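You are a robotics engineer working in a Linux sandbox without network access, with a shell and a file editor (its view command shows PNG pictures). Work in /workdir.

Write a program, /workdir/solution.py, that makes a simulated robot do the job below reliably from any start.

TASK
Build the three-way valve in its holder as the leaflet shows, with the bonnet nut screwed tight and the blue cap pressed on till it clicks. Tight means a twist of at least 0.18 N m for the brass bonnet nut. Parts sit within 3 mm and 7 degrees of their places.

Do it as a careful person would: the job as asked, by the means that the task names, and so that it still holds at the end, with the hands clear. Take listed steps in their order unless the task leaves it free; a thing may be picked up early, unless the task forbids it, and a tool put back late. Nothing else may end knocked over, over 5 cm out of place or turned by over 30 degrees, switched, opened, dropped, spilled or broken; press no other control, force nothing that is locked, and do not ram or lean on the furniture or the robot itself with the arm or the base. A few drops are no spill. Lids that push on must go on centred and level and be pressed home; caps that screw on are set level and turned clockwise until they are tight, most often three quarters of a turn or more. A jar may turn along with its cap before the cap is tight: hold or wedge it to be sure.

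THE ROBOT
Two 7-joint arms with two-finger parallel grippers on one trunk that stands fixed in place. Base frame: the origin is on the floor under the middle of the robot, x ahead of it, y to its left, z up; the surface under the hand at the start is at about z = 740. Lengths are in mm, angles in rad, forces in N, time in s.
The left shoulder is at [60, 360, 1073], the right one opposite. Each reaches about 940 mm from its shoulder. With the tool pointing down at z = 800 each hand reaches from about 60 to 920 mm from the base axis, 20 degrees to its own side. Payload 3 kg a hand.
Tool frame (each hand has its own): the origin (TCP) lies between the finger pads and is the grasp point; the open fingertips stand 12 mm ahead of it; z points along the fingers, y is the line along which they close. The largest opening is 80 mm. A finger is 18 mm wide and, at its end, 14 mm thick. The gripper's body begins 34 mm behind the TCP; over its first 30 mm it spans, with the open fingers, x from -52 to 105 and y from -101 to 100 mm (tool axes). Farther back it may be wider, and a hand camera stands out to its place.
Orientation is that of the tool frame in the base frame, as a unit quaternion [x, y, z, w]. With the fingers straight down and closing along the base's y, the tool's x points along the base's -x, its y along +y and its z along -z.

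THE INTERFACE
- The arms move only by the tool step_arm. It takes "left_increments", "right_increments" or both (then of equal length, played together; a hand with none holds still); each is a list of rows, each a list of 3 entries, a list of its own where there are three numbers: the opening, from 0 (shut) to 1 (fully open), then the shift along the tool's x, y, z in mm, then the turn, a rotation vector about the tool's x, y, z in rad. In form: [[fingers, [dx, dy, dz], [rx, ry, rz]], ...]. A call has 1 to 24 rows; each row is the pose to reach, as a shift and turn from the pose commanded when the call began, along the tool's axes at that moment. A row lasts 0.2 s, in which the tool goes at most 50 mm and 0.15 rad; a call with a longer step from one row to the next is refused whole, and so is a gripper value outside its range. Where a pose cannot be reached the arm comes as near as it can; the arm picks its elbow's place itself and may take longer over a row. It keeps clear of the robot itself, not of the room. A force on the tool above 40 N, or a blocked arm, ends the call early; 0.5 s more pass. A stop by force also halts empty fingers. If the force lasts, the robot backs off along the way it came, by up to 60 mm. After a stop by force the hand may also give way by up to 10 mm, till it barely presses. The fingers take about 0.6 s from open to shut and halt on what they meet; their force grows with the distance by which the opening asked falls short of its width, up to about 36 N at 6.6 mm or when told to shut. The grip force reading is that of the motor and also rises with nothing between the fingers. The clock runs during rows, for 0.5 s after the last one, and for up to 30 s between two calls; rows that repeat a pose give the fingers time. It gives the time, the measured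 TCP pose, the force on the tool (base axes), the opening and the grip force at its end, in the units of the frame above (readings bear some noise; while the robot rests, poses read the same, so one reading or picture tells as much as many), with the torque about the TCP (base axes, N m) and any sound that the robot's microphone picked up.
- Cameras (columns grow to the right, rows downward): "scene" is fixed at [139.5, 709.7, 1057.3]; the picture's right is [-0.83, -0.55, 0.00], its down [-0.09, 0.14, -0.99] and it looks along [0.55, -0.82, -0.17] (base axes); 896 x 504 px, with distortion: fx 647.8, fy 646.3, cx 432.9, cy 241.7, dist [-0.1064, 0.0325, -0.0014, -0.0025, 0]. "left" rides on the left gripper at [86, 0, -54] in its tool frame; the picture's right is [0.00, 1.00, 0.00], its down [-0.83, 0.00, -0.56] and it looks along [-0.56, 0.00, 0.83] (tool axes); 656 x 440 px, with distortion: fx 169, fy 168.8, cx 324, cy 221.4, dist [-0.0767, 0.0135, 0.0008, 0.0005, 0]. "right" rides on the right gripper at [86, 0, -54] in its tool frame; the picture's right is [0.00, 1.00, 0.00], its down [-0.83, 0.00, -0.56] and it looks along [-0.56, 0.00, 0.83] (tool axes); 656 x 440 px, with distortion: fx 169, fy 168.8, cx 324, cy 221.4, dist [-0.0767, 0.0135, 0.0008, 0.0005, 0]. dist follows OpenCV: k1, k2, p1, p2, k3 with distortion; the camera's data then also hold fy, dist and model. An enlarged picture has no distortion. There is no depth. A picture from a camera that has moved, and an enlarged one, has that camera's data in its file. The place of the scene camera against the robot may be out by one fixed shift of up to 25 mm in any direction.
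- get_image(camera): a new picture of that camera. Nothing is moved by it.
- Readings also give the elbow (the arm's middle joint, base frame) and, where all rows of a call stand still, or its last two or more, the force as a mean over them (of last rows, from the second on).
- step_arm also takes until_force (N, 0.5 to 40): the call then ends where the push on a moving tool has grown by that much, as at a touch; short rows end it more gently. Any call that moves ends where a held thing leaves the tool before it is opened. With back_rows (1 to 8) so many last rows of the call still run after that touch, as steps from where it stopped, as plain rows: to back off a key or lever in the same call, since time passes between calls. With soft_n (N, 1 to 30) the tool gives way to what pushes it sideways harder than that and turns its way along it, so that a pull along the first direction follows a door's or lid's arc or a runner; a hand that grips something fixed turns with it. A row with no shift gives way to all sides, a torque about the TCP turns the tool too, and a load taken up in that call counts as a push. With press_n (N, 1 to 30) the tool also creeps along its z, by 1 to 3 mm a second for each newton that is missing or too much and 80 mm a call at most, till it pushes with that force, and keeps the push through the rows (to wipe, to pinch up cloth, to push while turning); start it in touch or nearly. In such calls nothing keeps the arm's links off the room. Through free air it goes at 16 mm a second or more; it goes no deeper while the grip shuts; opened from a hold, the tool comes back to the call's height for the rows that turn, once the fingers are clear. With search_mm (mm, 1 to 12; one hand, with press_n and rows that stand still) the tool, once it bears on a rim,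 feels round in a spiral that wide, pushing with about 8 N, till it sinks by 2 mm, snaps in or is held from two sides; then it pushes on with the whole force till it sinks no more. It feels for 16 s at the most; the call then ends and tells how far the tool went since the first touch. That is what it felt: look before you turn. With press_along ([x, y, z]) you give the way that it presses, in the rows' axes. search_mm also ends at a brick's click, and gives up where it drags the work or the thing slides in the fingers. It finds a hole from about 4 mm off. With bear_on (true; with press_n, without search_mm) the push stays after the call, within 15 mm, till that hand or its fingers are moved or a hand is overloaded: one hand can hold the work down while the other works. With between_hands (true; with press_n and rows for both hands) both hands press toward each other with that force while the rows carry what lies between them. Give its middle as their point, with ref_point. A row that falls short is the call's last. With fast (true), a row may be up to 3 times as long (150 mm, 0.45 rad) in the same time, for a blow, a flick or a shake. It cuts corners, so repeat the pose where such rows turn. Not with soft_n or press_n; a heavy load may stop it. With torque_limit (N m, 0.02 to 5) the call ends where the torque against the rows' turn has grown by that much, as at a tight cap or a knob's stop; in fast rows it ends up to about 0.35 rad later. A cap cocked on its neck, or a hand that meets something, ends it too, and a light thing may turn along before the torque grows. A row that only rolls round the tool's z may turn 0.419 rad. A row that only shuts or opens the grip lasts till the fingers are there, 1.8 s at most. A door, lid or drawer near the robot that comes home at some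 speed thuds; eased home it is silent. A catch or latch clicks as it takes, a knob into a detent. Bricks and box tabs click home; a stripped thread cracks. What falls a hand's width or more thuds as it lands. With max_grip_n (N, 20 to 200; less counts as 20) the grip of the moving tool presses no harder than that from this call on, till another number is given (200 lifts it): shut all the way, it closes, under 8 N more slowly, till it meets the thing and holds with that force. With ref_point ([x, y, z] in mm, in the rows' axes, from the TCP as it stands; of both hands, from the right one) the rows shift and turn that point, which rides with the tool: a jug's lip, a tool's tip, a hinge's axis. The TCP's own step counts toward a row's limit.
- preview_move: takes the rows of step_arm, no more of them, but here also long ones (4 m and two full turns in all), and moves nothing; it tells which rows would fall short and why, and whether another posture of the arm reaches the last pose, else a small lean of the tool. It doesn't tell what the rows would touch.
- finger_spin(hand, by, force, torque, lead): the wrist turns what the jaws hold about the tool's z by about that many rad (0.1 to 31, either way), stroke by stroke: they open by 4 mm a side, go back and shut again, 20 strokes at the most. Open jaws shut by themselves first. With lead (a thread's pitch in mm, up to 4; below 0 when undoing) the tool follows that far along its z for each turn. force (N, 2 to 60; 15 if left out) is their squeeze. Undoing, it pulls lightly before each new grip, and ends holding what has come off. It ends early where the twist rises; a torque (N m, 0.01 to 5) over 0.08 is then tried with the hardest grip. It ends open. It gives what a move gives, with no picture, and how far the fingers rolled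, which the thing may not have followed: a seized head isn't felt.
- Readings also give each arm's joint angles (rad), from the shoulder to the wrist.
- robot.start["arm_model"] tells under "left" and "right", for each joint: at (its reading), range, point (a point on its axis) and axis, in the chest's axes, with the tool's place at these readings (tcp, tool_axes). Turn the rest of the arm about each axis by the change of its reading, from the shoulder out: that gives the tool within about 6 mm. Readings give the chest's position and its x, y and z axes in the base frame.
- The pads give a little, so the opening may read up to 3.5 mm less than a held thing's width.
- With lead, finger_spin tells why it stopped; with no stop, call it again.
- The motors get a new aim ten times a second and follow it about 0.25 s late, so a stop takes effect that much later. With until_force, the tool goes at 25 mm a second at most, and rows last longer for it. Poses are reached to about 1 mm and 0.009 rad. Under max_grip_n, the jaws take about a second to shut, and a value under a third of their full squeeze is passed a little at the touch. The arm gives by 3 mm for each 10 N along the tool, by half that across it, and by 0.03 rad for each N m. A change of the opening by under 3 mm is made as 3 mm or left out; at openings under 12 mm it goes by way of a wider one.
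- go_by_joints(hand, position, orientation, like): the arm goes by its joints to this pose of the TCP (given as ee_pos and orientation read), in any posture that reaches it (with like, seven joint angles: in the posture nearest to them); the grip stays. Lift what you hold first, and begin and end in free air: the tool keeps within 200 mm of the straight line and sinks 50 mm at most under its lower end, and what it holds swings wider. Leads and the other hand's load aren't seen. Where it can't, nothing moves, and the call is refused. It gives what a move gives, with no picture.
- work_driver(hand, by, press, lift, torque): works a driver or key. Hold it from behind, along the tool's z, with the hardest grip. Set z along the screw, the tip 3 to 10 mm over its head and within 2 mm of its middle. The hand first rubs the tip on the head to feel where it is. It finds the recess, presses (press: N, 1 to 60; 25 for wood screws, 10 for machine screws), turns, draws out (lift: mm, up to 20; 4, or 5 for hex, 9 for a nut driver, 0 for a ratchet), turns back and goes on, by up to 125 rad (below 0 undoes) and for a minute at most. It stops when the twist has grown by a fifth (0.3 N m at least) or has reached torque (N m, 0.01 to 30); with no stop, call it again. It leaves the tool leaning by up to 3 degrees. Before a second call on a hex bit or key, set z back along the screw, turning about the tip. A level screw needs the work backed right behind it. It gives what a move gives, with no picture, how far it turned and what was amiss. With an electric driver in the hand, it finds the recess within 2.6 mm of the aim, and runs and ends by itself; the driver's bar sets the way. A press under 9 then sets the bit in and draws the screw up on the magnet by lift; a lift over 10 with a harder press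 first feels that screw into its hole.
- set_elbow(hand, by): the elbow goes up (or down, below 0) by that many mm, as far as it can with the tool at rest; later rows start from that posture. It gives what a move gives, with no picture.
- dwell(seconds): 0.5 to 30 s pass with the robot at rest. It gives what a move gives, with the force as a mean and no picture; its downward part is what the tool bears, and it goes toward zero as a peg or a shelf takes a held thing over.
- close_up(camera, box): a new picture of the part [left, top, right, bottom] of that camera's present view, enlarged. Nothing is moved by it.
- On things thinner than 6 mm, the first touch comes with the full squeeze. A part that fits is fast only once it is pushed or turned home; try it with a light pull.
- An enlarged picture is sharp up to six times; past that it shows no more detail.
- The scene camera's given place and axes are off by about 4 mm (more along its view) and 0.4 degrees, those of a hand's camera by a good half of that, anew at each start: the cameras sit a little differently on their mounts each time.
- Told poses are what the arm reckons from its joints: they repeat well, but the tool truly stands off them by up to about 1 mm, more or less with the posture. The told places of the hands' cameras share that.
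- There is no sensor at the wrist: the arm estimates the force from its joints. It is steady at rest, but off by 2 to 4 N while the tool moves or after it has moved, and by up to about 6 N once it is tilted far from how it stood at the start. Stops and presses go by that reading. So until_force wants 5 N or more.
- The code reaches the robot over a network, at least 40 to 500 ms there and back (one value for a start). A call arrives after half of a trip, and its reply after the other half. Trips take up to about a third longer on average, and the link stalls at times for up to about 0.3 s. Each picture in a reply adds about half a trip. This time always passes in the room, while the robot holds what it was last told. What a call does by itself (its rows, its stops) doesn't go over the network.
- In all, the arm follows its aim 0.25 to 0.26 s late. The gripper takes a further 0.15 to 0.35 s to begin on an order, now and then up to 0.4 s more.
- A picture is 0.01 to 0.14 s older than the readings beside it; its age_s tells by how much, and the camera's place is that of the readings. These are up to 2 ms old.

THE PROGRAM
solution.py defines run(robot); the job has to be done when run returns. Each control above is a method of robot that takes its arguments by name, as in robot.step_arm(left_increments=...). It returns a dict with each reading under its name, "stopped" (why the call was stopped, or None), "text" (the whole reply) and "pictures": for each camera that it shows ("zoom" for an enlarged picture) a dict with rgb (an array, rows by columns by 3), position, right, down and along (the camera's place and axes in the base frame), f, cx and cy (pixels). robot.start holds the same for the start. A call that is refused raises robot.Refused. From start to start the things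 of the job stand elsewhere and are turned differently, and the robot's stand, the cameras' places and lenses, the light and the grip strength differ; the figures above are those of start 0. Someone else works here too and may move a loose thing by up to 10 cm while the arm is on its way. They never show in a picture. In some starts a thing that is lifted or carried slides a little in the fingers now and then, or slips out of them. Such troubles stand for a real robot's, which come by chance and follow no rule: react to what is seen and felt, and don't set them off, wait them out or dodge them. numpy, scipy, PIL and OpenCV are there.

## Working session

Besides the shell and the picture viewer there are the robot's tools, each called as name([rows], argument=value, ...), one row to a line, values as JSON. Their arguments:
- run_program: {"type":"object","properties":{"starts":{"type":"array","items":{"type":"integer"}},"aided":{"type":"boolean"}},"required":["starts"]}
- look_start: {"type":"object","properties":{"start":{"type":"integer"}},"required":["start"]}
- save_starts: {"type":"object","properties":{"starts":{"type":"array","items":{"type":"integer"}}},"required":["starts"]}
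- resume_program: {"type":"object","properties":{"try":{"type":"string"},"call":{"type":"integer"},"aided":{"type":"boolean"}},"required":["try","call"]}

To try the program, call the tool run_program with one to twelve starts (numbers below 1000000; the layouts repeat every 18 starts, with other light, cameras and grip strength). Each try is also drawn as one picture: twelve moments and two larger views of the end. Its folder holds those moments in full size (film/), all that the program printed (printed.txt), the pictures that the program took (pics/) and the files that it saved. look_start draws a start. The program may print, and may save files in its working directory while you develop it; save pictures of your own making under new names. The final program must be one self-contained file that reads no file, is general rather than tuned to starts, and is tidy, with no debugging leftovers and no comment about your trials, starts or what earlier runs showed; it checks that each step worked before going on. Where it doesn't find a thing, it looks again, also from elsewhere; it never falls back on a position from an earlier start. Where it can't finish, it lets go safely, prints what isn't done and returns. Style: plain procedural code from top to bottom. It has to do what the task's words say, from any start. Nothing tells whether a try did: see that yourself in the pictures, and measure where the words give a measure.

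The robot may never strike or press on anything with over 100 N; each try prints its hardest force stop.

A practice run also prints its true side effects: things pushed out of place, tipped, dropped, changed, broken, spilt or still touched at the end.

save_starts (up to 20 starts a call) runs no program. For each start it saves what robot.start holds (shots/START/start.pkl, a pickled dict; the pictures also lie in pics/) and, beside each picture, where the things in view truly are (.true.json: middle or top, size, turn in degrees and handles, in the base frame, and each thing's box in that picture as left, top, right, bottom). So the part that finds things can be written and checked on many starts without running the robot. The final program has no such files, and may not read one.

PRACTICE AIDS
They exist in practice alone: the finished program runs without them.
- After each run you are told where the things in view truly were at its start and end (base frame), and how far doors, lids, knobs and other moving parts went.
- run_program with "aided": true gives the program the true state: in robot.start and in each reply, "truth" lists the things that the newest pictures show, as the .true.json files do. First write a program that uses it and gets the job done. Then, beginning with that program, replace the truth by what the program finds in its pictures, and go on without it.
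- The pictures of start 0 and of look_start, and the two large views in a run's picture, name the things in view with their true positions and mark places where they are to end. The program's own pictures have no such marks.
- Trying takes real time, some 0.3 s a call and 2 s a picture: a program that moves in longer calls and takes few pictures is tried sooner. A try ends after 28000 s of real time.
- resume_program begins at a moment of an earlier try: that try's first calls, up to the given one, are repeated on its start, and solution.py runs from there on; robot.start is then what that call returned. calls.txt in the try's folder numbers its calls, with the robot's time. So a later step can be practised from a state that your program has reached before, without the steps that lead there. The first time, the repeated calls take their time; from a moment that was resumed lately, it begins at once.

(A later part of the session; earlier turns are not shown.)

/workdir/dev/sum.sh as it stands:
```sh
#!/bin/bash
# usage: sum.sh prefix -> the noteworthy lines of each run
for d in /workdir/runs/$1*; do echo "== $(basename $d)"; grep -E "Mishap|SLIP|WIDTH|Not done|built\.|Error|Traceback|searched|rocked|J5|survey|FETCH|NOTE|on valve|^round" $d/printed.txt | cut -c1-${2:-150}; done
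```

run_program(starts=[1,3,4,5,8,9])

```text
start 1: the program ran to its end; ended at 951 s after 417 calls; force stops 0; side effects: none; picture: runs/037_start1/film.png
truly, at the start (base frame, mm): green-marked valve body middle [621.0, 152.0, 765.0], turned -5.0 degrees; steel valve stem middle [773.0, 116.0, 778.0], turned -98.0 degrees; white packing ring middle [519.0, 194.0, 744.0], turned -170.0 degrees; black steel gland middle [814.0, -18.0, 746.0], turned 107.0 degrees; yellow dust ring middle [630.0, -131.0, 744.0], turned -107.0 degrees; red wing handle middle [725.0, -264.0, 748.0], turned -78.0 degrees; brass bonnet nut middle [623.0, -57.0, 751.0], turned -157.0 degrees; blue stem cap middle [730.0, 143.0, 746.0], turned 143.0 degrees; plug stand middle [750.0, 300.0, 747.0], turned -90.0 degrees
truly, at the end (base frame, mm): green-marked valve body middle [688.0, 20.0, 795.0], turned -91.0 degrees; steel valve stem middle [700.0, 20.0, 824.0], turned -91.0 degrees; white packing ring middle [700.0, 20.0, 814.0], turned 168.0 degrees; black steel gland middle [700.0, 20.0, 824.0], turned 99.0 degrees; yellow dust ring middle [700.0, 20.0, 838.0], turned -97.0 degrees; red wing handle middle [700.0, 20.0, 850.0], turned 87.0 degrees; brass bonnet nut middle [700.0, 20.0, 823.0], turned 179.0 degrees; blue stem cap middle [698.0, 22.0, 864.0], turned 63.0 degrees
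                                                                                                                                                                                                                                                                                                                                                                                                                                                                                                                                                                                                                                                                                                                                                                                                                                                                                                                                                                                                                                                                                                                                                                                                                                                                                                                                                                                                                                                                                                                                                                                                                                                                                                                                                                                                                                                                                                                                                                                                                                                                                                                                                                                                                                                                                                                                                                                                                                                                                                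                                                                                                  =

start 3: the program ran to its end; ended at 897 s after 387 calls; force stops 0; side effects: none; picture: runs/037_start3/film.png
truly, at the start (base frame, mm): green-marked valve body middle [530.0, -2.0, 765.0], turned -105.0 degrees; steel valve stem middle [799.0, 53.0, 778.0], turned 4.0 degrees; white packing ring middle [774.0, -1.0, 744.0], turned 164.0 degrees; black steel gland middle [612.0, 2.0, 746.0], turned 172.0 degrees; yellow dust ring middle [597.0, -355.0, 744.0], turned -137.0 degrees; red wing handle middle [730.0, -62.0, 748.0], turned -16.0 degrees; brass bonnet nut middle [826.0, -74.0, 751.0], turned -110.0 degrees; blue stem cap middle [820.0, -226.0, 746.0], turned -53.0 degrees; plug stand middle [700.0, 150.0, 747.0], turned -90.0 degrees
truly, at the end (base frame, mm): green-marked valve body middle [638.0, -130.0, 795.0], turned -91.0 degrees; steel valve stem middle [650.0, -131.0, 824.0], turned -92.0 degrees; white packing ring middle [650.0, -131.0, 814.0], turned 169.0 degrees; black steel gland middle [650.0, -131.0, 824.0], turned 168.0 degrees; yellow dust ring middle [650.0, -130.0, 838.0], turned -110.0 degrees; red wing handle middle [650.0, -131.0, 850.0], turned -92.0 degrees; brass bonnet nut middle [650.0, -131.0, 823.0], turned -167.0 degrees; blue stem cap middle [650.0, -131.0, 861.0], turned 27.0 degrees
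                                                                                                                                                                                                                                                                                                                                                                                                                                                                                                                                                                                                                                                                                                                                                                                                                                                                                                                                                                                                                                                                                                                                                                                                                                                                                                                                                                                                                                                                                                                                                                                                                                                                                                                                                                                                                                                                                                                                                                                                                                                                                                                                                                                                                                                                                                                                                                                                                                                                                                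                                                                                                  =

start 4: the program ran to its end; ended at 627 s after 284 calls; force stops 0; side effects: none; picture: runs/037_start4/film.png
truly, at the start (base frame, mm): green-marked valve body middle [783.0, 343.0, 765.0], turned -173.0 degrees; steel valve stem middle [793.0, 106.0, 778.0], turned 41.0 degrees; white packing ring middle [823.0, -19.0, 744.0], turned 151.0 degrees; black steel gland middle [810.0, -106.0, 746.0], turned 97.0 degrees; yellow dust ring middle [806.0, -226.0, 744.0], turned 146.0 degrees; red wing handle middle [586.0, -261.0, 748.0], turned -96.0 degrees; brass bonnet nut middle [565.0, -91.0, 751.0], turned -17.0 degrees; blue stem cap middle [722.0, -182.0, 746.0], turned 91.0 degrees; plug stand middle [700.0, 300.0, 747.0], turned -90.0 degrees
truly, at the end (base frame, mm): green-marked valve body middle [638.0, 20.0, 795.0], turned -91.0 degrees; steel valve stem middle [650.0, 20.0, 824.0], turned -92.0 degrees; white packing ring middle [650.0, 20.0, 814.0], turned 147.0 degrees; black steel gland middle [650.0, 20.0, 824.0], turned 101.0 degrees; yellow dust ring middle [650.0, 20.0, 838.0], turned 132.0 degrees; red wing handle middle [650.0, 20.0, 850.0], turned -92.0 degrees; brass bonnet nut middle [650.0, 20.0, 823.0], turned -59.0 degrees; blue stem cap middle [650.0, 20.0, 861.0], turned 161.0 degrees; plug stand middle [700.0, 300.0, 747.0], turned -90.0 degrees
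                                                                                                                                                                                                                                                                                                                                                                                                                                                                                                                                                                                                                                                                                                                                                                                                                                                                                                                                                                                                                                                                                                                                                                                                                                                                                                                                                                                                                                                                                                                                                                                                                                                                                                                                                                                                                                                                                                                                                                                                                                                                                                                                                                                                                                                                                                                                                                                                                                                                                                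                                                                                                  =

start 5: the program ran to its end; ended at 571 s after 266 calls; force stops 0; side effects: none; picture: runs/037_start5/film.png
truly, at the start (base frame, mm): green-marked valve body middle [796.0, 10.0, 765.0], turned 34.0 degrees; steel valve stem middle [680.0, 226.0, 778.0], turned 135.0 degrees; white packing ring middle [657.0, -13.0, 744.0], turned 141.0 degrees; black steel gland middle [533.0, -116.0, 746.0], turned -24.0 degrees; yellow dust ring middle [722.0, -268.0, 744.0], turned 97.0 degrees; red wing handle middle [623.0, -299.0, 748.0], turned 73.0 degrees; brass bonnet nut middle [749.0, -135.0, 751.0], turned -179.0 degrees; blue stem cap middle [596.0, -473.0, 746.0], turned -102.0 degrees; plug stand middle [700.0, 150.0, 747.0], turned -90.0 degrees
truly, at the end (base frame, mm): green-marked valve body middle [638.0, -131.0, 795.0], turned -91.0 degrees; steel valve stem middle [651.0, -131.0, 824.0], turned -91.0 degrees; white packing ring middle [650.0, -131.0, 814.0], turned 137.0 degrees; black steel gland middle [651.0, -131.0, 824.0], turned -53.0 degrees; yellow dust ring middle [650.0, -131.0, 838.0], turned 98.0 degrees; red wing handle middle [651.0, -131.0, 850.0], turned 89.0 degrees; brass bonnet nut middle [650.0, -131.0, 823.0], turned 158.0 degrees; blue stem cap middle [651.0, -131.0, 861.0], turned 0.0 degrees
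                                                                                                                                                                                                                                                                                                                                                                                                                                                                                                                                                                                                                                                                                                                                                                                                                                                                                                                                                                                                                                                                                                                                                                                                                                                                                                                                                                                                                                                                                                                                                                                                                                                                                                                                                                                                                                                                                                                                                                                                                                                                                                                                                                                                                                                                                                                                                                                                                                                                                                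                                                                                                  =

start 8: the program ran to its end; ended at 1286 s after 531 calls; force stops 0; side effects: pv plug on the floor; picture: runs/037_start8/film.png
truly, at the start (base frame, mm): green-marked valve body middle [701.0, -42.0, 765.0], turned 106.0 degrees; steel valve stem middle [396.0, 21.0, 778.0], turned 78.0 degrees; white packing ring middle [654.0, 60.0, 744.0], turned -171.0 degrees; black steel gland middle [541.0, -156.0, 746.0], turned 150.0 degrees; yellow dust ring middle [752.0, 93.0, 744.0], turned -85.0 degrees; red wing handle middle [742.0, -205.0, 748.0], turned 8.0 degrees; brass bonnet nut middle [640.0, -187.0, 751.0], turned 25.0 degrees; blue stem cap middle [445.0, -104.0, 746.0], turned -19.0 degrees; plug stand middle [600.0, 250.0, 747.0], turned -90.0 degrees
truly, at the end (base frame, mm): green-marked valve body middle [537.0, -29.0, 795.0], turned -90.0 degrees; steel valve stem middle [188.0, 364.0, 10.0], turned 13.0 degrees; white packing ring middle [654.0, 60.0, 744.0], turned -171.0 degrees; black steel gland middle [541.0, -156.0, 746.0], turned 150.0 degrees; yellow dust ring middle [752.0, 93.0, 744.0], turned -85.0 degrees; red wing handle middle [742.0, -205.0, 748.0], turned 8.0 degrees; brass bonnet nut middle [640.0, -187.0, 751.0], turned 25.0 degrees; blue stem cap middle [445.0, -104.0, 746.0], turned -19.0 degrees; plug stand middle [600.0, 250.0, 747.0], turned -90.0 degrees
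                                                                                                                                                                                                                                                                                                                                                                                                                                                                                                                                                                                                                                                                                                                                                                                                                                                                                                                                                                                                                                                                                                                                                                                                                                                                                                                                                                                                                                                                                                                                                                                                                                                                                                                                                                                                                                                                                                                                                                                                                                                                                                                                                                                                                                                                                                                                                                                                                                                                                                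                                                                                                  =

start 9: the program ran to its end; ended at 781 s after 310 calls; force stops 0; side effects: none; picture: runs/037_start9/film.png
truly, at the start (base frame, mm): green-marked valve body middle [467.0, -130.0, 765.0], turned -27.0 degrees; steel valve stem middle [840.0, 94.0, 778.0], turned 49.0 degrees; white packing ring middle [783.0, -36.0, 744.0], turned 90.0 degrees; black steel gland middle [819.0, -111.0, 746.0], turned 8.0 degrees; yellow dust ring middle [581.0, -214.0, 744.0], turned 59.0 degrees; red wing handle middle [678.0, -235.0, 748.0], turned -125.0 degrees; brass bonnet nut middle [739.0, 75.0, 751.0], turned 42.0 degrees; blue stem cap middle [835.0, -237.0, 746.0], turned -44.0 degrees; plug stand middle [700.0, 200.0, 747.0], turned -90.0 degrees
truly, at the end (base frame, mm): green-marked valve body middle [638.0, -80.0, 795.0], turned -91.0 degrees; steel valve stem middle [650.0, -80.0, 824.0], turned -91.0 degrees; white packing ring middle [650.0, -80.0, 814.0], turned 85.0 degrees; black steel gland middle [650.0, -80.0, 824.0], turned 28.0 degrees; yellow dust ring middle [649.0, -80.0, 838.0], turned 78.0 degrees; red wing handle middle [650.0, -80.0, 850.0], turned -91.0 degrees; brass bonnet nut middle [650.0, -80.0, 823.0], turned 4.0 degrees; blue stem cap middle [650.0, -80.0, 861.0], turned 47.0 degrees
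                                                                                                                                                                                                                                                                                                                                                                                                                                                                                                                                                                                                                                                                                                                                                                                                                                                                                                                                                                                                                                                                                                                                                                                                                                                                                                                                                                                                                                                                                                                                                                                                                                                                                                                                                                                                                                                                                                                                                                                                                                                                                                                                                                                                                                                                                                                                                                                                                                                                                                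                                                                                                  =
```

```bash
cd /workdir; dev/sum.sh 037 220 | grep -v J5 | head -120; ls runs | tail -12
```

```text
== 037_start1
survey stem [771.3 117.2 740.1] yaw -4.6 lean 0.0 0.63
t94 gland right FETCH tilt 24 yaw 180 table [814.5 -16.  740.9] yaw 0.0 lean 0.0 0.85
t145 cap left FETCH tilt 25 yaw -50 table [730.2 142.9 740.4] yaw -0.0 lean 0.0 0.86
  on valve body [0.4 0.1 0.3] yaw -0.2 lean 0.4 [0.64]
  on valve stem [-0.  -1.2  0.8] yaw 0.5 lean 0.3 [0.67]
NOTE drop packing over the stem [-0.1 -0.6 77.5]
Mishap: INJECTED drop.
  on valve packing [-0.1  0.  -0.4] yaw 0.0 lean 0.1 [0.73]
NOTE drop gland over the stem [-0.2 -2.3 69.7]
Mishap: INJECTED drop.
  on valve gland [-0.  -0.1  0.7] yaw -0.0 lean 0.1 [0.79]
NOTE drop nut over the stem [-0.1  1.1 74.5]
Mishap: INJECTED drop.
  on valve nut [0.3 0.3 6.4] yaw -0.4 lean 0.2 [0.55, 0.87, 0.86, 0.27, 0.22, 0.19, 0.13, 0.09, 0.06]
  on valve nut [-0.8  1.   0.6] yaw 29.0 lean 0.1 [0.87]
  on valve dust [-0.3 -0.   0.7] yaw 0.0 lean 0.2 [0.76]
NOTE drop handle over the stem [-0.3 -0.5 44.7]
Mishap: INJECTED drop.
  on valve handle [-0.1  0.3  0.4] yaw -2.7 lean 0.4 [0.75]
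Mishap: the cap can't be seen or got at where it was thought to be.
NOTE drop cap over the stem [-0.7  1.3 33.1]
Mishap: INJECTED drop.
  on valve cap [-1.6 -1.1  2.9] yaw 0.0 lean 0.1 [0.31, 0.32]
round cap [-82.  -80.4   0.8] yaw 90.0 lean 0.0 0.21
survey cap None 0.19
  on valve cap [-1.6 -1.3  3. ] yaw -0.0 lean 0.1 [0.36, 0.36]
round cap [-79.2 -76.5  -0.1] yaw 90.1 lean 0.0 0.2
survey cap None 0.28
  on valve cap [-1.7 -1.3  3. ] yaw -0.0 lean 0.2 [0.37, 0.37]
round cap [-74.8 -78.    0.1] yaw 90.1 lean 0.0 0.21
survey cap None 0.23
Mishap: the cap isn't found.
Not done: the cap could not be put in. Still to go in: cap.
== 037_start3
survey gland [613.    1.4 740.1] yaw -0.0 lean 0.0 0.65
t88 stem left FETCH tilt 20 yaw 2 table [799.6  53.1 740.3] yaw 5.1 lean 0.0 0.78
t134 packing right FETCH tilt 14 yaw 10 table [773.2   0.9 740.4] yaw -0.0 lean 0.0 0.93
t165 nut right FETCH tilt 25 yaw -20 table [825.3 -72.3 740.9] yaw 9.6 lean 0.0 0.9
  on valve body [0.1 0.5 0.4] yaw -0.2 lean 0.3 [0.74]
NOTE drop stem over the stem [-1.6  1.  59.3]
Mishap: INJECTED drop.
  on valve stem [-1.4 -0.7 10.6] yaw 0.0 lean 0.1 [0.17, 0.17, 0.2, 0.18, 0.12, 0.12]
round stem [-122.6  -36.     0.6] yaw 130.4 lean 0.0 0.29
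survey stem [ 617.5 -492.2  749.7] yaw 88.9 lean 89.4 0.83
survey gland [613.1   1.5 740.1] yaw 0.0 lean 0.0 0.66
t404 stem right FETCH tilt 40 yaw 24 table [ 615.8 -490.4  749.6] yaw 86.3 lean 89.1 0.74
  on valve stem [ 0.5 -0.5  1. ] yaw 0.7 lean 0.2 [0.75]
NOTE drop packing over the stem [-1.4  2.5 76.8]
Mishap: INJECTED drop.
  on valve packing [-0.5 -0.5  0.2] yaw -0.0 lean 0.1 [0.79]
NOTE drop gland over the stem [ 0.5  0.1 69.7]
Mishap: INJECTED drop.
  on valve gland [-0.3 -0.2 -0. ] yaw 0.0 lean 0.2 [0.82]
NOTE drop nut over the stem [ 0.6 -1.7 75.5]
Mishap: INJECTED drop.
  on valve nut [-0.2  0.2  5.7] yaw 9.8 lean 0.5 [0.87]
  on valve nut [ 0.9 -0.4  0.7] yaw -16.7 lean 0.3 [0.88]
NOTE drop dust over the stem [-0.2 -0.3 52.4]
Mishap: INJECTED drop.
  on valve dust [ 0.1 -0.6  0.2] yaw -0.0 lean 0.2 [0.79]
NOTE drop handle over the stem [ 0.3 -0.4 44.9]
Mishap: INJECTED drop.
  on valve handle [ 0.7 -0.4  0.1] yaw -1.2 lean 0.1 [0.76]
NOTE drop cap over the stem [-0.1  1.2 32.6]
Mishap: INJECTED drop.
  on valve cap [ 0.7 -0.1  1.8] yaw 0.0 lean 0.1 [0.97]
  on valve cap [ 0.5 -0.2  0.7] yaw 0.0 lean 0.3 [0.95]
The valve is built.
== 037_start4
t78 packing right FETCH tilt 25 yaw 30 table [822.5 -18.8 740.3] yaw -0.0 lean 0.0 0.49
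Mishap: the packing can't be seen or got at where it was thought to be.
round packing [83.5 84.1  0.4] yaw 90.2 lean 0.0 0.74
t128 gland right FETCH tilt 20 yaw 20 table [ 811.  -106.2  739.9] yaw 0.0 lean 0.0 0.88
  on valve body [-0.4  0.6  0.4] yaw -0.3 lean 0.3 [0.69]
  on valve stem [ 0.  -0.1  0.8] yaw -0.0 lean 0.3 [0.59]
  on valve packing [ 0.1 -0.5 -0.1] yaw -0.0 lean 0.1 [0.81]
NOTE drop gland over the stem [ 0.1  0.1 68.5]
Mishap: INJECTED drop.
  on valve gland [0.2 0.  0.1] yaw -0.0 lean 0.2 [0.76]
NOTE drop nut over the stem [ 0.3 -0.1 75.5]
Mishap: INJECTED drop.
  on valve nut [0.6 1.  4.2] yaw -2.1 lean 0.2 [0.55]
  on valve nut [ 1.5 -0.5  0.6] yaw -29.2 lean 0.3 [0.87]
NOTE drop dust over the stem [-0.5  0.4 53.7]
Mishap: INJECTED drop.
  on valve dust [ 0.7 -0.4  0.2] yaw -0.0 lean 0.1 [0.74]
NOTE drop handle over the stem [-0.4  0.7 45.4]
Mishap: INJECTED drop.
  on valve handle [ 0.5 -0.2 -0.1] yaw -2.1 lean 0.4 [0.72]
NOTE drop cap over the stem [ 0.7  1.  31.8]
Mishap: INJECTED drop.
  on valve cap [ 0.1 -0.5  1.6] yaw 0.0 lean 0.3 [0.94]
  on valve cap [ 0.1 -0.4  0.4] yaw -0.0 lean 0.2 [0.93]
The valve is built.
== 037_start5
t70 body left FETCH tilt 25 yaw 3 table [789.7  20.7 739.9] yaw 33.7 lean 0.0 0.83
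NOTE drop body over the stem [-1.2  0.4 38.5]
Mishap: INJECTED drop.
  on valve body [0.7 0.1 0.3] yaw -1.5 lean 0.2 [0.63]
  on valve stem [-0.5 -0.3  0.8] yaw 0.8 lean 0.3 [0.72]
NOTE drop packing over the stem [ 0.6  0.6 77.6]
Mishap: INJECTED drop.
  on valve packing [-0.   0.   9.1] yaw -0.0 lean 0.1 [0.35, 0.69, 0.7, 0.39, 0.36, 0.23, 0.14, 0.15, 0.11, 0.1]
  on valve packing [ 0.1 -0.1 -0.1] yaw 0.0 lean 0.1 [0.74]
NOTE drop gland over the stem [ 0.8 -0.6 68.6]
Mishap: INJECTED drop.
  on valve gland [0.5 0.1 0.2] yaw 0.0 lean 0.1 [0.76]
NOTE drop nut over the stem [-0.4  0.2 75.5]
Mishap: INJECTED drop.
  on valve nut [0.7 0.5 6. ] yaw 30.0 lean 0.3 [0.51, 0.9, 0.88, 0.4, 0.28, 0.23, 0.19, 0.16, 0.17]
  on valve nut [0.1 0.4 0.9] yaw 8.0 lean 0.2 [0.87]
  on valve dust [-0.2  0.1 -0.2] yaw 0.0 lean 0.2 [0.73]
NOTE drop handle over the stem [-0.1  0.6 45.5]
Mishap: INJECTED drop.
  on valve handle [0.2 0.4 0.2] yaw -1.1 lean 0.3 [0.75]
NOTE drop cap over the stem [-0.2  1.3 32.5]
Mishap: INJECTED drop.
  on valve cap [0.1 0.2 1.6] yaw -0.0 lean 0.3 [0.95]
  on valve cap [0.2 0.1 0.4] yaw -0.0 lean 0.2 [0.95]
036_start49
036_start50
036_start51
036_start53
036_start54
036_start55
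037_start1
037_start3
037_start4
037_start5
037_start8
037_start9
```

```bash
cd /workdir; wc -l src/*; cat src/70_task*
```

```text
  106 src/10_const.py
  286 src/20_fit.py
   79 src/25_models.py
  155 src/30_find.py
  213 src/40_robot.py
  220 src/50_plan.py
  217 src/60_look.py
  440 src/70_task.py
 1716 total
# ---------------------------------------------------------------- handling parts

def loose_parts(rig):
    return [name for name in ORDER if name not in rig["built"]]


def on_valve(rig, name):
    """Whether a part was last seen upright on the valve's axis."""
    pose = rig["poses"].get(name)
    return pose is not None and lean_of(pose) < 0.2 and np.linalg.norm((pose - seat_of(rig, name))[:2, 3]) < 6


def by_the_holder(rig, point, distance):
    return "holder" in rig["poses"] and np.linalg.norm(point[:2] - rig["poses"]["holder"][:2, 3]) < distance


def find(rig, name):
    """Looks for a thing whose place isn't known: on the valve, round it and on the table, from new places each time."""
    for offset in (0, -60, 70):
        nearby = any(by_the_holder(rig, aim[:3, 3], np.inf if offset else 200) for aim in rig["aim"].values())
        if name not in rig["poses"] and nearby and name == loose_parts(rig)[0]:
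            look_at_valve(rig, name, expected=False)
        if name not in rig["poses"] and nearby:
            search_round(rig, views_round(rig), name)
        if name not in rig["poses"]:
            survey(rig, offset)
    if name not in rig["poses"]:
        raise Lost(f"the {name} isn't found")
    return True


def setting_poses(rig, name, held, near):
    """The tool poses that hold a part in its seat, those first that are turned least from the pose near."""
    seat = seat_of(rig, name)
    if name in KEYED:
        turns = [0, np.pi] if name == "handle" else [0]
    else:
        headings = [0, np.pi] if name == "cap" else np.radians(np.arange(0, 360, 30))
        turns = np.array(headings) - tool_yaw(np.linalg.inv(held))
    poses = [seat @ upright(0, 0, 0, angle) @ np.linalg.inv(held) for angle in turns]
    return sorted(poses, key=lambda pose: abs(wrap(tool_yaw(pose) - tool_yaw(near))))


def serves(rig, name, grip):
    """Whether a part that is taken in this grip can go straight to its seat."""
    held = grip["held"]
    if held[2, 2] > -0.998 or lean_of(rig["poses"][name]) > 0.3 or grip["size"] != GRIPS[name][1][0][1]:
        return False
    return any(reachable(grip["hand"], goal) for goal in setting_poses(rig, name, held, grip["grasp"]))


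def plan(rig, name, like=None):
    """The grip for a part: one that takes it to its seat if there is one, else one for setting it down better.

    With like, only grips close to that one count.
    """
    def drawback(grip):
        grasp, held = grip["grasp"], grip["held"]
        if like and (grip["hand"] != like["hand"] or angle_between(grasp, like["grasp"]) > 0.25):
            return np.inf
        if lean_of(rig["poses"][name]) > 0.3:
            return 0.5 * resting_ways(name, held)[0][0]
        awkward = 8 * abs(held[1, 0]) * (name == "handle") + 5 * (grip["size"] != GRIPS[name][1][0][1])
        awkward += 4 * np.arccos(min(-grasp[2, 2], 1)) + 2 * (held[0, 2] > 0.1)
        return awkward + 40 * (not serves(rig, name, grip))

    return choose_grip(rig, name, drawback)


def approach(rig, name):
    """Brings a hand over a part and measures the part from there. Returns the grip for taking it."""
    for _ in range(5):
        pose, grip = rig["poses"][name], plan(rig, name)
        if grip is None:
            break
        hand, grasp, direct = grip["hand"], grip["grasp"], serves(rig, name, grip)
        take_turn(rig, hand)
        rig["opening"][hand] = 80.0
        if DEBUG: rig['tag'] = (name, 'table')
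        lowest = at_height(drawn_back(grasp), max(grasp[2, 3] + 45, top_of(name, pose) + 35))
        hover = free_pose(rig, hand, [shifted(lowest, [0, 0, rise]) for rise in (0, 25, 50, 75)])
        views = two_views(rig, hand, lowest if hover is None else hover, middle(name, pose),
                          max(LOOKS[name][1], HEIGHTS[name] / 2) + 30)
        if by_the_holder(rig, middle(name, pose), 120):
            screen_valve(views, rig)
        seen, quality = examine(views, name, pose)
        if DEBUG: print('t%.0f' % rig['reading']['t'], name, hand, 'direct' if direct else 'FETCH', 'tilt %.0f' % np.degrees(np.arccos(min(1, -grasp[2, 2]))), 'yaw %.0f' % np.degrees(tool_yaw(grasp)), 'table', brief(seen), round(quality, 2))
        doubted = np.any(rig["mistaken"].get(name, 0) * cells_near(middle(name, pose), 5))
        if quality < (FAIR_MATCH if doubted else GOOD_MATCH):
            break
        if name == "stem" and rig["stem known"]:
            seen = seen @ upright(0, 0, 0, np.pi / 2 * np.round(wrap(yaw_of(pose) - yaw_of(seen)) / (np.pi / 2)))
        note(rig, name, seen)
        if name == "stem" and direct and lean_of(seen) < 0.1 and not rig["stem known"]:
            if DEBUG: rig['tag'] = (name, 'bores')
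            turn_stem_right(rig, hand)
            rig["stem known"] = True
            continue
        grip = plan(rig, name, grip)
        if grip and serves(rig, name, grip) == direct and abs(lean_of(seen) - lean_of(pose)) < 0.4:
            return grip
    rig["mistaken"][name] = rig["mistaken"].get(name, 0) + cells_near(middle(name, rig["poses"][name]), 25)
    note(rig, name, None)
    raise Trouble(f"the {name} can't be seen or got at where it was thought to be")


def take(rig, name, grip):
    """Grips a part from above."""
    pose, hand, grasp = rig["poses"][name], grip["hand"], grip["grasp"]
    rig["opening"][hand] = grip["opening"]
    move(rig, hand, at_height(drawn_back(grasp), rig["aim"][hand][2, 3]), settle=4)
    raise_elbow(rig, hand)
    note(rig, name, None)
    if feel(rig, hand, drawn_back(grasp), grasp, force=7, step=4) and rig["aim"][hand][2, 3] > grasp[2, 3] + 2:
        raise Trouble(f"the fingers met something on their way to the {name}")
    set_opening(rig, hand, 0)
    if not 0.8 * grip["size"] - 1 < width(rig, hand) < 1.12 * grip["size"] + 1:
        if DEBUG: print('  WIDTH', name, width(rig, hand), grip['size'])
        set_opening(rig, hand, grip["opening"])
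        raise Trouble(f"the fingers didn't close on the {name}")
    if DEBUG: rig['tag'] = (name, 'gripped'); rig['lifted'] = rig['reading']['t'], rig['aim'][hand][:3, 3].copy()
    held = np.linalg.inv(look_at(rig, hand, middle(name, pose), 45)["tool"]) @ grasp @ grip["held"]
    held[1, 3] = grip["held"][1, 3]
    rig["held"][hand] = name, held
    rig["mistaken"].pop(name, None)


def still_held(rig, hand):
    """Measures the part in a hand anew."""
    name, held = rig["held"][hand]
    if DEBUG: rig['tag'] = (name, 'held')
    held, _ = measure_held(rig, hand, name, held)
    rig["held"][hand] = name, held
    return held


def lift(rig, hand, by):
    move(rig, hand, shifted(rig["aim"][hand], [0, 0, by]), step=15, settle=0)


def let_go(rig, hand):
    """Opens the fingers a little and draws the hand up."""
    rig["held"][hand] = None
    set_opening(rig, hand, min(width(rig, hand) + 12, 80))
    lift(rig, hand, 55)


def resting_place(rig, hand):
    """The tool pose for putting down the part that a hand holds."""
    grown, points = margins(obstacles(rig)), hand_points(width(rig, hand) + 12)
    for goal in resting_goals(rig, hand):
        if reachable(hand, goal) and clearance(grown, with_wrist(hand, shifted(goal, [0, 0, 1]), points)) >= 12:
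            return goal
    raise Trouble(f"there is no room to put the {rig['held'][hand][0]} down")


def settled(name, pose):
    """How a part will come to rest that is let go at a pose."""
    tumble = min(UPRIGHT + TUMBLES[name], key=lambda tumble: abs(np.radians(tumble[1]) - lean_of(pose)))
    rests = rest_poses(name, tumble, np.append(middle(name, pose)[:2], TABLE))
    return min(rests, key=lambda rest: angle_between(rest, pose) - 9 * rest[:3, 2] @ pose[:3, 2])


def put_down(rig, hand):
    """Sets the part that a hand holds on a free spot of the table, as nearly upright as the wrist allows."""
    name, held = rig["held"][hand][0], still_held(rig, hand)
    goal = resting_place(rig, hand)
    if DEBUG: print('  put down', name, 'tool', goal[:3, 3].round(), 'yaw %.0f' % np.degrees(tool_yaw(goal)), 'tilt %.0f' % np.degrees(np.arccos(min(1, -goal[2, 2]))), 'part', brief(goal @ held))
    travel(rig, hand, shifted(goal, [0, 0, 28]))
    raise_elbow(rig, hand)
    feel(rig, hand, shifted(goal, [0, 0, -8]), force=5)
    pose = settled(name, rig["aim"][hand] @ held)
    let_go(rig, hand)
    note(rig, name, pose)
    rig["stem known"] = False


def set_anew(rig, name, grip):
    take(rig, name, grip)
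    lift(rig, grip["hand"], 28)
    put_down(rig, grip["hand"])


def bring_in_reach(rig, name):
    """Sets a part down anew till it stands so that a hand can take it to its seat. Returns that hand's grip."""
    for _ in range(7):
        grip = approach(rig, name)
        if serves(rig, name, grip):
            return grip
        set_anew(rig, name, grip)
    raise Trouble(f"the {name} can't be taken so that it reaches its seat")


# ---------------------------------------------------------------- building

def valve_top(rig):
    return TABLE + max([45] + [SEATS[name] + HEIGHTS[name] for name in rig["built"]])


def carry_to_valve(rig, hand, name):
    """Brings the held part over its seat. Returns the tool pose that would have it in the seat."""
    goals = [goal for goal in setting_poses(rig, name, rig["held"][hand][1], rig["aim"][hand]) if reachable(hand, goal)]
    if not goals:
        raise Trouble(f"the {name} sits so in the hand that it can't reach its seat")
    rise = valve_top(rig) + 24 - seat_of(rig, name)[2, 3]
    if DEBUG: rig['tag'] = (name, 'valve')
    views = two_views(rig, hand, shifted(goals[0], [0, 0, rise]), rig["poses"]["holder"][:3, 3] + [0, 0, 55], 80)
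    for view in views:
        view["covers"].append(placed(MODELS[name], view["tool"] @ rig["held"][hand][1]))
    measure_valve(rig, views)
    if name != "body":
        measure_built(rig, views, "body" if name == "stem" else "stem")
    return setting_poses(rig, name, still_held(rig, hand), goals[0])[0]


def rocking(rig, pose, angle):
    """Poses that turn to both sides about the valve's axis, resting there, and come back."""
    axis = pose_of(seat_of(rig, "handle")[:3, 3])
    shares = [0.5, 1, 1, 1, 0.5, 0, -0.5, -1, -1, -1, -0.5, 0, 0, 0]
    return [axis @ upright(0, 0, 0, share * angle) @ np.linalg.inv(axis) @ pose for share in shares]


def circling(pose, radius):
    """Poses that wind outward round a pose and come back."""
    shares = np.r_[np.linspace(0.3, 1, 19), 0.6, 0.2, 0, 0, 0]
    return [shifted(pose, share * radius * turn([0, 0, 0.9 * k])[0]) for k, share in enumerate(shares)]


def lower(rig, hand, name, goal):
    """Lowers the held part onto its seat. Tells by how much it stays short of where the hand can take it."""
    end = goal[2, 3] + {"packing": 8, "nut": 5.5, "cap": 1.2}.get(name, 0)
    feel(rig, hand, at_height(goal, end - 6), force=9)
    if DEBUG: print('  lowered', name, 'short %.1f' % (rig["aim"][hand][2, 3] - end), 'off', (rig['aim'][hand] - goal)[:2, 3].round(1))
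    if rig["aim"][hand][2, 3] - end > 2.5:
        play(rig, hand, circling(at_height(goal, rig["aim"][hand][2, 3]), 2.0), press_n=6)
        if DEBUG: print('  searched1', name, 'short %.1f' % (rig["aim"][hand][2, 3] - end), 'off', (rig['aim'][hand] - goal)[:2, 3].round(1))
    if rig["aim"][hand][2, 3] - end > 2.5 and name == "handle":
        play(rig, hand, rocking(rig, rig["aim"][hand], 0.28), press_n=7)
        if DEBUG: print('  rocked', name, 'short %.1f' % (rig["aim"][hand][2, 3] - end), 'off', (rig['aim'][hand] - goal)[:2, 3].round(1))
    if rig["aim"][hand][2, 3] - end > 2.5:
        play(rig, hand, [rig["aim"][hand]] * 4, press_n=9, search_mm=3)
        if DEBUG: print('  searched2', name, 'short %.1f' % (rig["aim"][hand][2, 3] - end), 'off', (rig['aim'][hand] - goal)[:2, 3].round(1))
    return rig["aim"][hand][2, 3] - end


def screw_nut(rig, hand):
    """Turns the nut down till it has withstood the twist twice running."""
    rig["held"][hand] = None
    stops, place = 0, carry(seat_of(rig, "nut"), [0, 0, GRIPS["nut"][0] + 9.5])
    for _ in range(5):
        reading = rig["reading"] = rig["robot"].finger_spin(hand=hand, by=12, force=20, torque=NUT_TWIST, lead=1.5)
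        rig["aim"][hand] = shifted(measured(rig, hand), rig["offset"][hand])
        if DEBUG: print('  spin', reading[hand + '_ee_pos'], reading[hand + '_width'], extra(reading))
        stops = stops + 1 if "rose to the torque" in reading["text"] else 0
        set_opening(rig, hand, 48)
        if stops == 2 or feel(rig, hand, pose_of(place, rig["aim"][hand][:3, :3]), force=12):
            break
    return stops == 2


def make_fast(rig, hand, name, goal):
    """Tightens the nut, squares the stem by the handle or clicks the cap on, and lets go of the part."""
    if name == "nut":
        rig["tight"] = screw_nut(rig, hand)
    if name == "handle":
        play(rig, hand, rocking(rig, pose_of(rig["aim"][hand][:3, 3], goal[:3, :3]), HANDLE_PLAY))
    if name == "cap" and "snap" not in rig["heard"]:
        feel(rig, hand, shifted(goal, [0, 0, -10]), force=18, step=1.2)
    let_go(rig, hand)


def set_in(rig, name):
    """Takes a part from the table to its seat."""
    grip = bring_in_reach(rig, name)
    hand = grip["hand"]
    take(rig, name, grip)
    lift(rig, hand, 28)
    for _ in range(3):
        goal = carry_to_valve(rig, hand, name)
        entry = shifted(goal, [0, 0, valve_top(rig) - seat_of(rig, name)[2, 3]])
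        move(rig, hand, shifted(entry, [0, 0, 6]), step=8, settle=0)
        short = lower(rig, hand, name, goal)
        if short < 3 or name not in ("body", "stem") and rig["aim"][hand][2, 3] < entry[2, 3] - 5:
            return make_fast(rig, hand, name, goal)
        lift(rig, hand, entry[2, 3] + 24 - rig["aim"][hand][2, 3])
    raise Trouble(f"the {name} doesn't go into its seat")


def valve_stand(rig, name, height):
    """The nearest hand and a pose for it on the valve's axis, with the fingers across the run."""
    seat = seat_of(rig, name)
    poses = [tool_pose([*seat[:2, 3], height], yaw_of(seat) + angle) for angle in (0, np.pi)]
    stands = [(np.linalg.norm((aim - pose)[:3, 3]) + 50 * angle_between(aim, pose), hand, pose)
              for hand, aim in rig["aim"].items() for pose in poses if reachable(hand, pose)]
    if not stands:
        raise Trouble("no hand reaches the valve")
    return min(stands, key=lambda stand: stand[0])[1:]


def press_home(rig, name):
    """Presses on the cap with the shut fingertips, or on the packing with them astride the stem."""
    hand, pressing = valve_stand(rig, name, top_of(name, rig["poses"][name]) + 12)
    take_turn(rig, hand)
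    rig["opening"][hand] = 0.0 if name == "cap" else 12.0
    over = at_height(pressing, max(valve_top(rig), pressing[2, 3]) + 30)
    travel(rig, hand, over)
    feel(rig, hand, shifted(pressing, [0, 0, -16]), force=26 if name == "cap" else 10)
    move(rig, hand, over, step=15, settle=0)


def reseat(rig, name):
    """Grips a part that is on the valve but not home, and works it into its seat."""
    pose = rig["poses"][name]
    grip = choose_grip(rig, name, lambda grip: 0 if serves(rig, name, grip) else np.inf)
    if grip is None:
        raise Trouble(f"no hand can get at the {name} on the valve")
    hand, grasp = grip["hand"], grip["grasp"]
    take_turn(rig, hand)
    travel(rig, hand, at_height(grasp, max(valve_top(rig), grasp[2, 3]) + 35))
    take(rig, name, grip)
    goal = setting_poses(rig, name, rig["held"][hand][1], grasp)[0]
    if name in KEYED:
        square = turn([0, 0, wrap(yaw_of(rig["poses"]["holder"]) - yaw_of(pose), LOOKS[name][0])])
        goal[:3, :3] = square @ grasp[:3, :3]
    else:
        goal[:3, :3] = grasp[:3, :3]
    lower(rig, hand, name, goal)
    make_fast(rig, hand, name, goal)


def look_at_valve(rig, name, expected=True):
    """Notes where a part is on the valve, if it is there."""
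    holder = rig["poses"]["holder"]
    top = max(valve_top(rig), TABLE + SEATS[name] + HEIGHTS[name]) + 32
    hand = min(HANDS, key=lambda hand: np.linalg.norm((rig["aim"][hand] - holder)[:2, 3]))
    take_turn(rig, hand)
    rig["opening"][hand] = 80.0
    if DEBUG: rig['tag'] = (name, 'after')
    stand = free_pose(rig, hand, [tool_pose([*holder[:2, 3], top + rise], yaw)
                                  for rise in (0, 40) for yaw in (tool_yaw(rig["aim"][hand]), 0)])
    if stand is None:
        raise Trouble("there is no room to look at the valve")
    views = two_views(rig, hand, stand, holder[:3, 3] + [0, 0, 62], 72)
    measure_valve(rig, views)
    note(rig, name, find_on_valve(rig, views, name, expected))


def is_home(rig, name):
    if not on_valve(rig, name):
        return False
    pose, holder = rig["poses"][name], rig["poses"]["holder"]
    turned = abs(wrap(yaw_of(pose) - yaw_of(holder), np.pi)) if name in KEYED else 0
    fast = {"nut": rig["tight"], "cap": "snap" in rig["heard"]}.get(name, True)
    return abs(pose[2, 3] - seat_of(rig, name)[2, 3]) < 2.5 and turned < np.radians(4) and fast


def install(rig, name):
    """Does the next step toward having a part in its seat. Tells whether it sits there."""
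    find(rig, name)
    if is_home(rig, name):
        return True
    if not on_valve(rig, name):
        set_in(rig, name)
    elif name in ("packing", "cap"):
        press_home(rig, name)
    else:
        reseat(rig, name)
    look_at_valve(rig, name)
    return is_home(rig, name)


def fetch(rig, name):
    """Brings a part nearer if it stands out of easy reach, while the valve isn't yet in the arm's way."""
    find(rig, name)
    grip = plan(rig, name)
    if grip and not serves(rig, name, grip):
        set_anew(rig, name, approach(rig, name))
    return True


def free_hands(rig):
    """Puts down what a hand still holds after a mishap."""
    for hand in HANDS:
        if rig["held"][hand]:
            put_down(rig, hand)


def persist(rig, step, subject, attempts):
    """Repeats a step for a thing or a hand till it tells of success."""
    for _ in range(attempts):
        try:
            free_hands(rig)
            if step(rig, subject):
                return True
        except (Trouble, rig["robot"].Refused) as trouble:
            print(f"Mishap: {trouble}.")
            rig["stem known"] = False
            if isinstance(trouble, Lost) or rig["bumps"] > 2:
                break
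    return False


def get_ready(rig, hand):
    """Calibrates a hand's camera, over other backgrounds if need be."""
    for y in (210, 280, 150):
        go_high(rig, hand, (480, y * SIDE[hand], 1000))
        if calibrate(rig, hand):
            return True
    return False


def build(rig):
    """Does the job. Returns what kept it from being finished, or None."""
    for hand in HANDS:
        if not persist(rig, get_ready, hand, 2):
            return f"the {hand} camera could not be calibrated"
    if not persist(rig, find, "holder", 2):
        return "the holder was not found"
    for name in ORDER[1:]:
        persist(rig, fetch, name, 3)
    for name in ORDER:
        if not persist(rig, install, name, 9):
            return f"the {name} could not be put in"
        note(rig, name, at_height(rig["poses"][name], seat_of(rig, name)[2, 3]))
        rig["built"].append(name)
    return None


def run(robot):
    rig = {"robot": robot, "reading": robot.start, "heard": "", "poses": {}, "heights": {}, "built": [],
           "bare": np.zeros(MAP_X.shape, bool), "furniture": np.zeros(MAP_X.shape), "mistaken": {},
           "stem known": False, "tight": False, "bumps": 0}
    rig["aim"] = {hand: measured(rig, hand) for hand in HANDS}
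    for key, value in (("mount", camera_mount()), ("offset", np.zeros(3)), ("opening", 80.0), ("held", None)):
        rig[key] = dict.fromkeys(HANDS, value)
    if DEBUG: RIG.append(rig)
    failure = build(rig)
    for hand in HANDS:
        persist(rig, park, hand, 3)
    print(f"Not done: {failure}. Still to go in: {', '.join(loose_parts(rig))}." if failure else "The valve is built.")
```

```bash
cd /workdir; ls runs/037_start8 runs/037_start8/pics | head -30; cat runs/037_start8/printed.txt | cut -c1-220 | grep -v J5 | head -80
```

```text
runs/037_start8:
calls.txt
film
film.png
log.pkl
pics
printed.txt
solution.py

runs/037_start8/pics:
000_left.json
000_left.png
000_right.json
000_right.png
000_scene.json
000_scene.png
005_zoom.json
005_zoom.png
008_zoom.json
008_zoom.png
010_zoom.json
010_zoom.png
015_zoom.json
015_zoom.png
019_zoom.json
019_zoom.png
020_zoom.json
020_zoom.png
024_zoom.json
024_zoom.png
calib left [-4.5 -0.2  2.6] 0.98
calib right [-4.3 -0.8  6.5] 0.95
  posture left (380, 430, 1000) [-0.023, -0.623, -0.201, 2.843, -0.147, 0.916, -0.098]
       -> [-0.291, -0.613, 0.08, 2.847, 0.059, 0.906, -0.262]
  rests [(0.83, 0), (0.64, 0), (0.61, 0), (0.6, 0)]
t102 body right direct tilt 0 yaw 16 table [688.8 -44.8 740.5] yaw 106.1 lean 0.0 0.83
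  SLIP body after 2.3 s moved [ 2. -0. 28.]
  t119 r  [691.0, -45.2, 811.8] F [0.0, -0.8, 0.3] w 0.0 ['stopped in row 2 (right hand): the held thing left the tool']
Mishap: the body has slipped out of the hand.
  valve [549.  -29.9 739.4] yaw -90.2 lean 0.0 0.84
  on valve body [ 1.5 -1.2  3.3] yaw -0.1 lean 0.5 [0.24, 0.26, 0.23, 0.21, 0.17, 0.16]
    body (0, 0) [669.84 -31.66] [688.6 -46.2 740.3] 0.51
    body (-90, 90) [669.84 -31.66] [689.7 -59.5 755.8] 0.57
    body (0, 133) [669.84 -31.66] [694.3 -27.4 783.3] 0.51
    body (180, 133) [669.84 -31.66] [675.1 -27.9 783.4] 0.54
    body (0, 180) [669.84 -31.66] [686.6 -46.3 790.6] 0.51
round body [ 29.1 140.8  16.4] yaw 109.7 lean 92.5 0.57
  posture right (640, -300, 1000) [-0.115, 0.188, 0.227, 2.025, -0.052, 0.935, 0.141]
       -> [0.117, 0.18, -0.014, 2.028, 0.003, 0.935, 0.103]
  rests [(0.77, 0), (0.65, 90), (0.65, 0), (0.61, 0)]
t203 body left FETCH tilt 8 yaw -71 table [689.5 -46.  740.6] yaw 106.4 lean 0.0 0.77
  rests [(0.82, 0), (0.65, 0), (0.61, 0), (0.58, 0)]
t253 body right direct tilt 0 yaw 16 table [688.5 -46.3 740.5] yaw 105.5 lean 0.0 0.82
  valve [548.2 -29.5 739.5] yaw -90.1 lean 0.0 0.85
  held body [ 0.4  0.  43.2] same [ 0.8 -0.1 43.2] 0.64 slid [ 0.9 -0.1 43.4] [0.1 0.4 0. ] 0.61
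  t286 r {'until_force': 9} [548.9, -29.0, 813.9] F [0.1, -1.7, -2.5] w 27.8 ['stopped in row 13 (right hand): touch']
  lowered body short 0.2 off [0.9 0.4]
  posture right (640, -300, 1000) [-0.119, 0.182, 0.227, 2.037, -0.045, 0.927, 0.138]
       -> [0.131, 0.178, -0.03, 2.032, 0.009, 0.932, 0.094]
  valve [549.2 -30.1 739.3] yaw -90.2 lean 0.0 0.77
  on valve body [-0.7 -0.2  0.4] yaw 0.2 lean 0.2 [0.76]
  rests [(0.75, 0), (0.43, 91), (0.41, 90)]
t325 stem left direct tilt 0 yaw -11 table [395.6  20.9 740.1] yaw 78.7 lean 0.0 0.75
  bores {0: [0.17], 1: [-0.0]}
  bores {0: [0.17], 1: [-0.0], 2: [0.21], 3: [0.21]}
  posture left (640, 300, 1000) [-0.368, 0.202, 0.49, 2.028, -0.117, 0.939, 0.183]
       -> [0.159, 0.18, -0.059, 2.028, 0.017, 0.935, 0.091]
  rests [(0.78, 0)]
t359 stem left direct tilt 0 yaw -11 table [395.7  20.9 740.1] yaw 78.9 lean 0.0 0.78
  valve [550.3 -29.6 739.6] yaw -89.9 lean 0.0 0.68
  built body [-0.6  0.3 30.8] yaw -0.1 lean 0.2 0.65
  held stem [ 0.2  0.  68.6] same [-0.3 -0.  68.6] 0.61 slid [ 1.2  0.  66.3] [-0.1  0.2 -0.1] 0.64
NOTE drop stem over the stem [-2.7 -1.3 58.7]
Mishap: INJECTED drop.
  t391 l  [641.6, 298.8, 1001.7] F [-1.0, -1.6, 0.0] w 12.4 ['heard: thud, thud']
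  valve [549.9 -30.  739.7] yaw -89.9 lean 0.0 0.59
  on valve stem [ 0.1 -2.1 33.5] yaw -0.0 lean 0.3 [0.26, 0.27, 0.24, 0.25, 0.23, 0.27]
round stem [-104.8  120.1    9.8] yaw -4.9 lean 90.5 0.48
  posture right (640, -300, 1000) [-0.33, 0.209, 0.45, 2.016, -0.108, 0.946, 0.173]
       -> [0.176, 0.18, -0.075, 2.028, 0.014, 0.937, 0.093]
  posture right (380, -410, 1000) [0.073, -0.642, -0.243, 2.855, -0.182, 0.918, -0.01]
       -> [-0.068, -0.628, -0.093, 2.857, -0.07, 0.908, -0.101]
  posture left (480, 210, 1000) [0.129, -0.208, 0.213, 2.496, 0.051, 0.853, 0.304]
       -> [0.33, -0.208, 0.012, 2.501, 0.005, 0.852, 0.339]
    stem (45, 90) [751.88 600.98] [798.7 622.6 749.6] 0.59
    stem (45, 90) [516.39 599.68] [571.8 624.3 749.6] 0.56
survey stem [798.7 622.6 749.6] yaw -125.4 lean 90.0 0.59
Mishap: the stem can't be seen or got at where it was thought to be.
  posture left (380, 430, 1000) [0.045, -0.63, -0.279, 2.845, -0.201, 0.92, -0.059]
       -> [-0.29, -0.611, 0.079, 2.845, 0.063, 0.908, -0.264]
    stem (45, 90) [515.59 599.6 ] [568.1 623.8 749.6] 0.6
    stem (45, 90) [738.96 600.7 ] [794.9 622.8 749.6] 0.57
survey stem [568.1 623.8 749.6] yaw -124.0 lean 89.9 0.6
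Mishap: the stem can't be seen or got at where it was thought to be.
  valve [549.5 -30.2 739.3] yaw -90.1 lean 0.0 0.67
  on valve stem [ 1.4  1.4 -2.8] yaw -0.2 lean 0.2 [0.33, 0.31, 0.23, 0.25, 0.25, 0.23]
round stem [-105.5  118.8   10.3] yaw -2.9 lean 89.8 0.49
  posture right (640, -300, 1000) [-0.188, 0.19, 0.304, 2.026, -0.068, 0.935, 0.148]
       -> [0.115, 0.18, -0.014, 2.03, 0.005, 0.934, 0.098]
  posture right (380, -410, 1000) [0.075, -0.641, -0.246, 2.854, -0.182, 0.923, -0.007]
       -> [-0.073, -0.627, -0.089, 2.857, -0.063, 0.909, -0.11]
  posture left (750, 210, 1030) [-0.007, 0.55, 0.291, 1.421, -0.168, 1.197, 0.307]
       -> [0.209, 0.532, 0.007, 1.421, -0.005, 1.189, 0.218]
    stem (45, 90) [742.35 600.87] [798.  622.7 749.6] 0.58
    stem (45, 90) [515.15 599.64] [569.9 622.7 749.6] 0.59
survey stem [569.9 622.7 749.6] yaw -124.8 lean 90.0 0.59
Mishap: the stem can't be seen or got at where it was thought to be.
  posture left (380, 430, 1000) [0.01, -0.625, -0.241, 2.845, -0.176, 0.913, -0.079]
       -> [-0.288, -0.613, 0.08, 2.847, 0.059, 0.906, -0.262]
    stem (45, 90) [742.16 600.86] [797.8 623.5 749.6] 0.57
```

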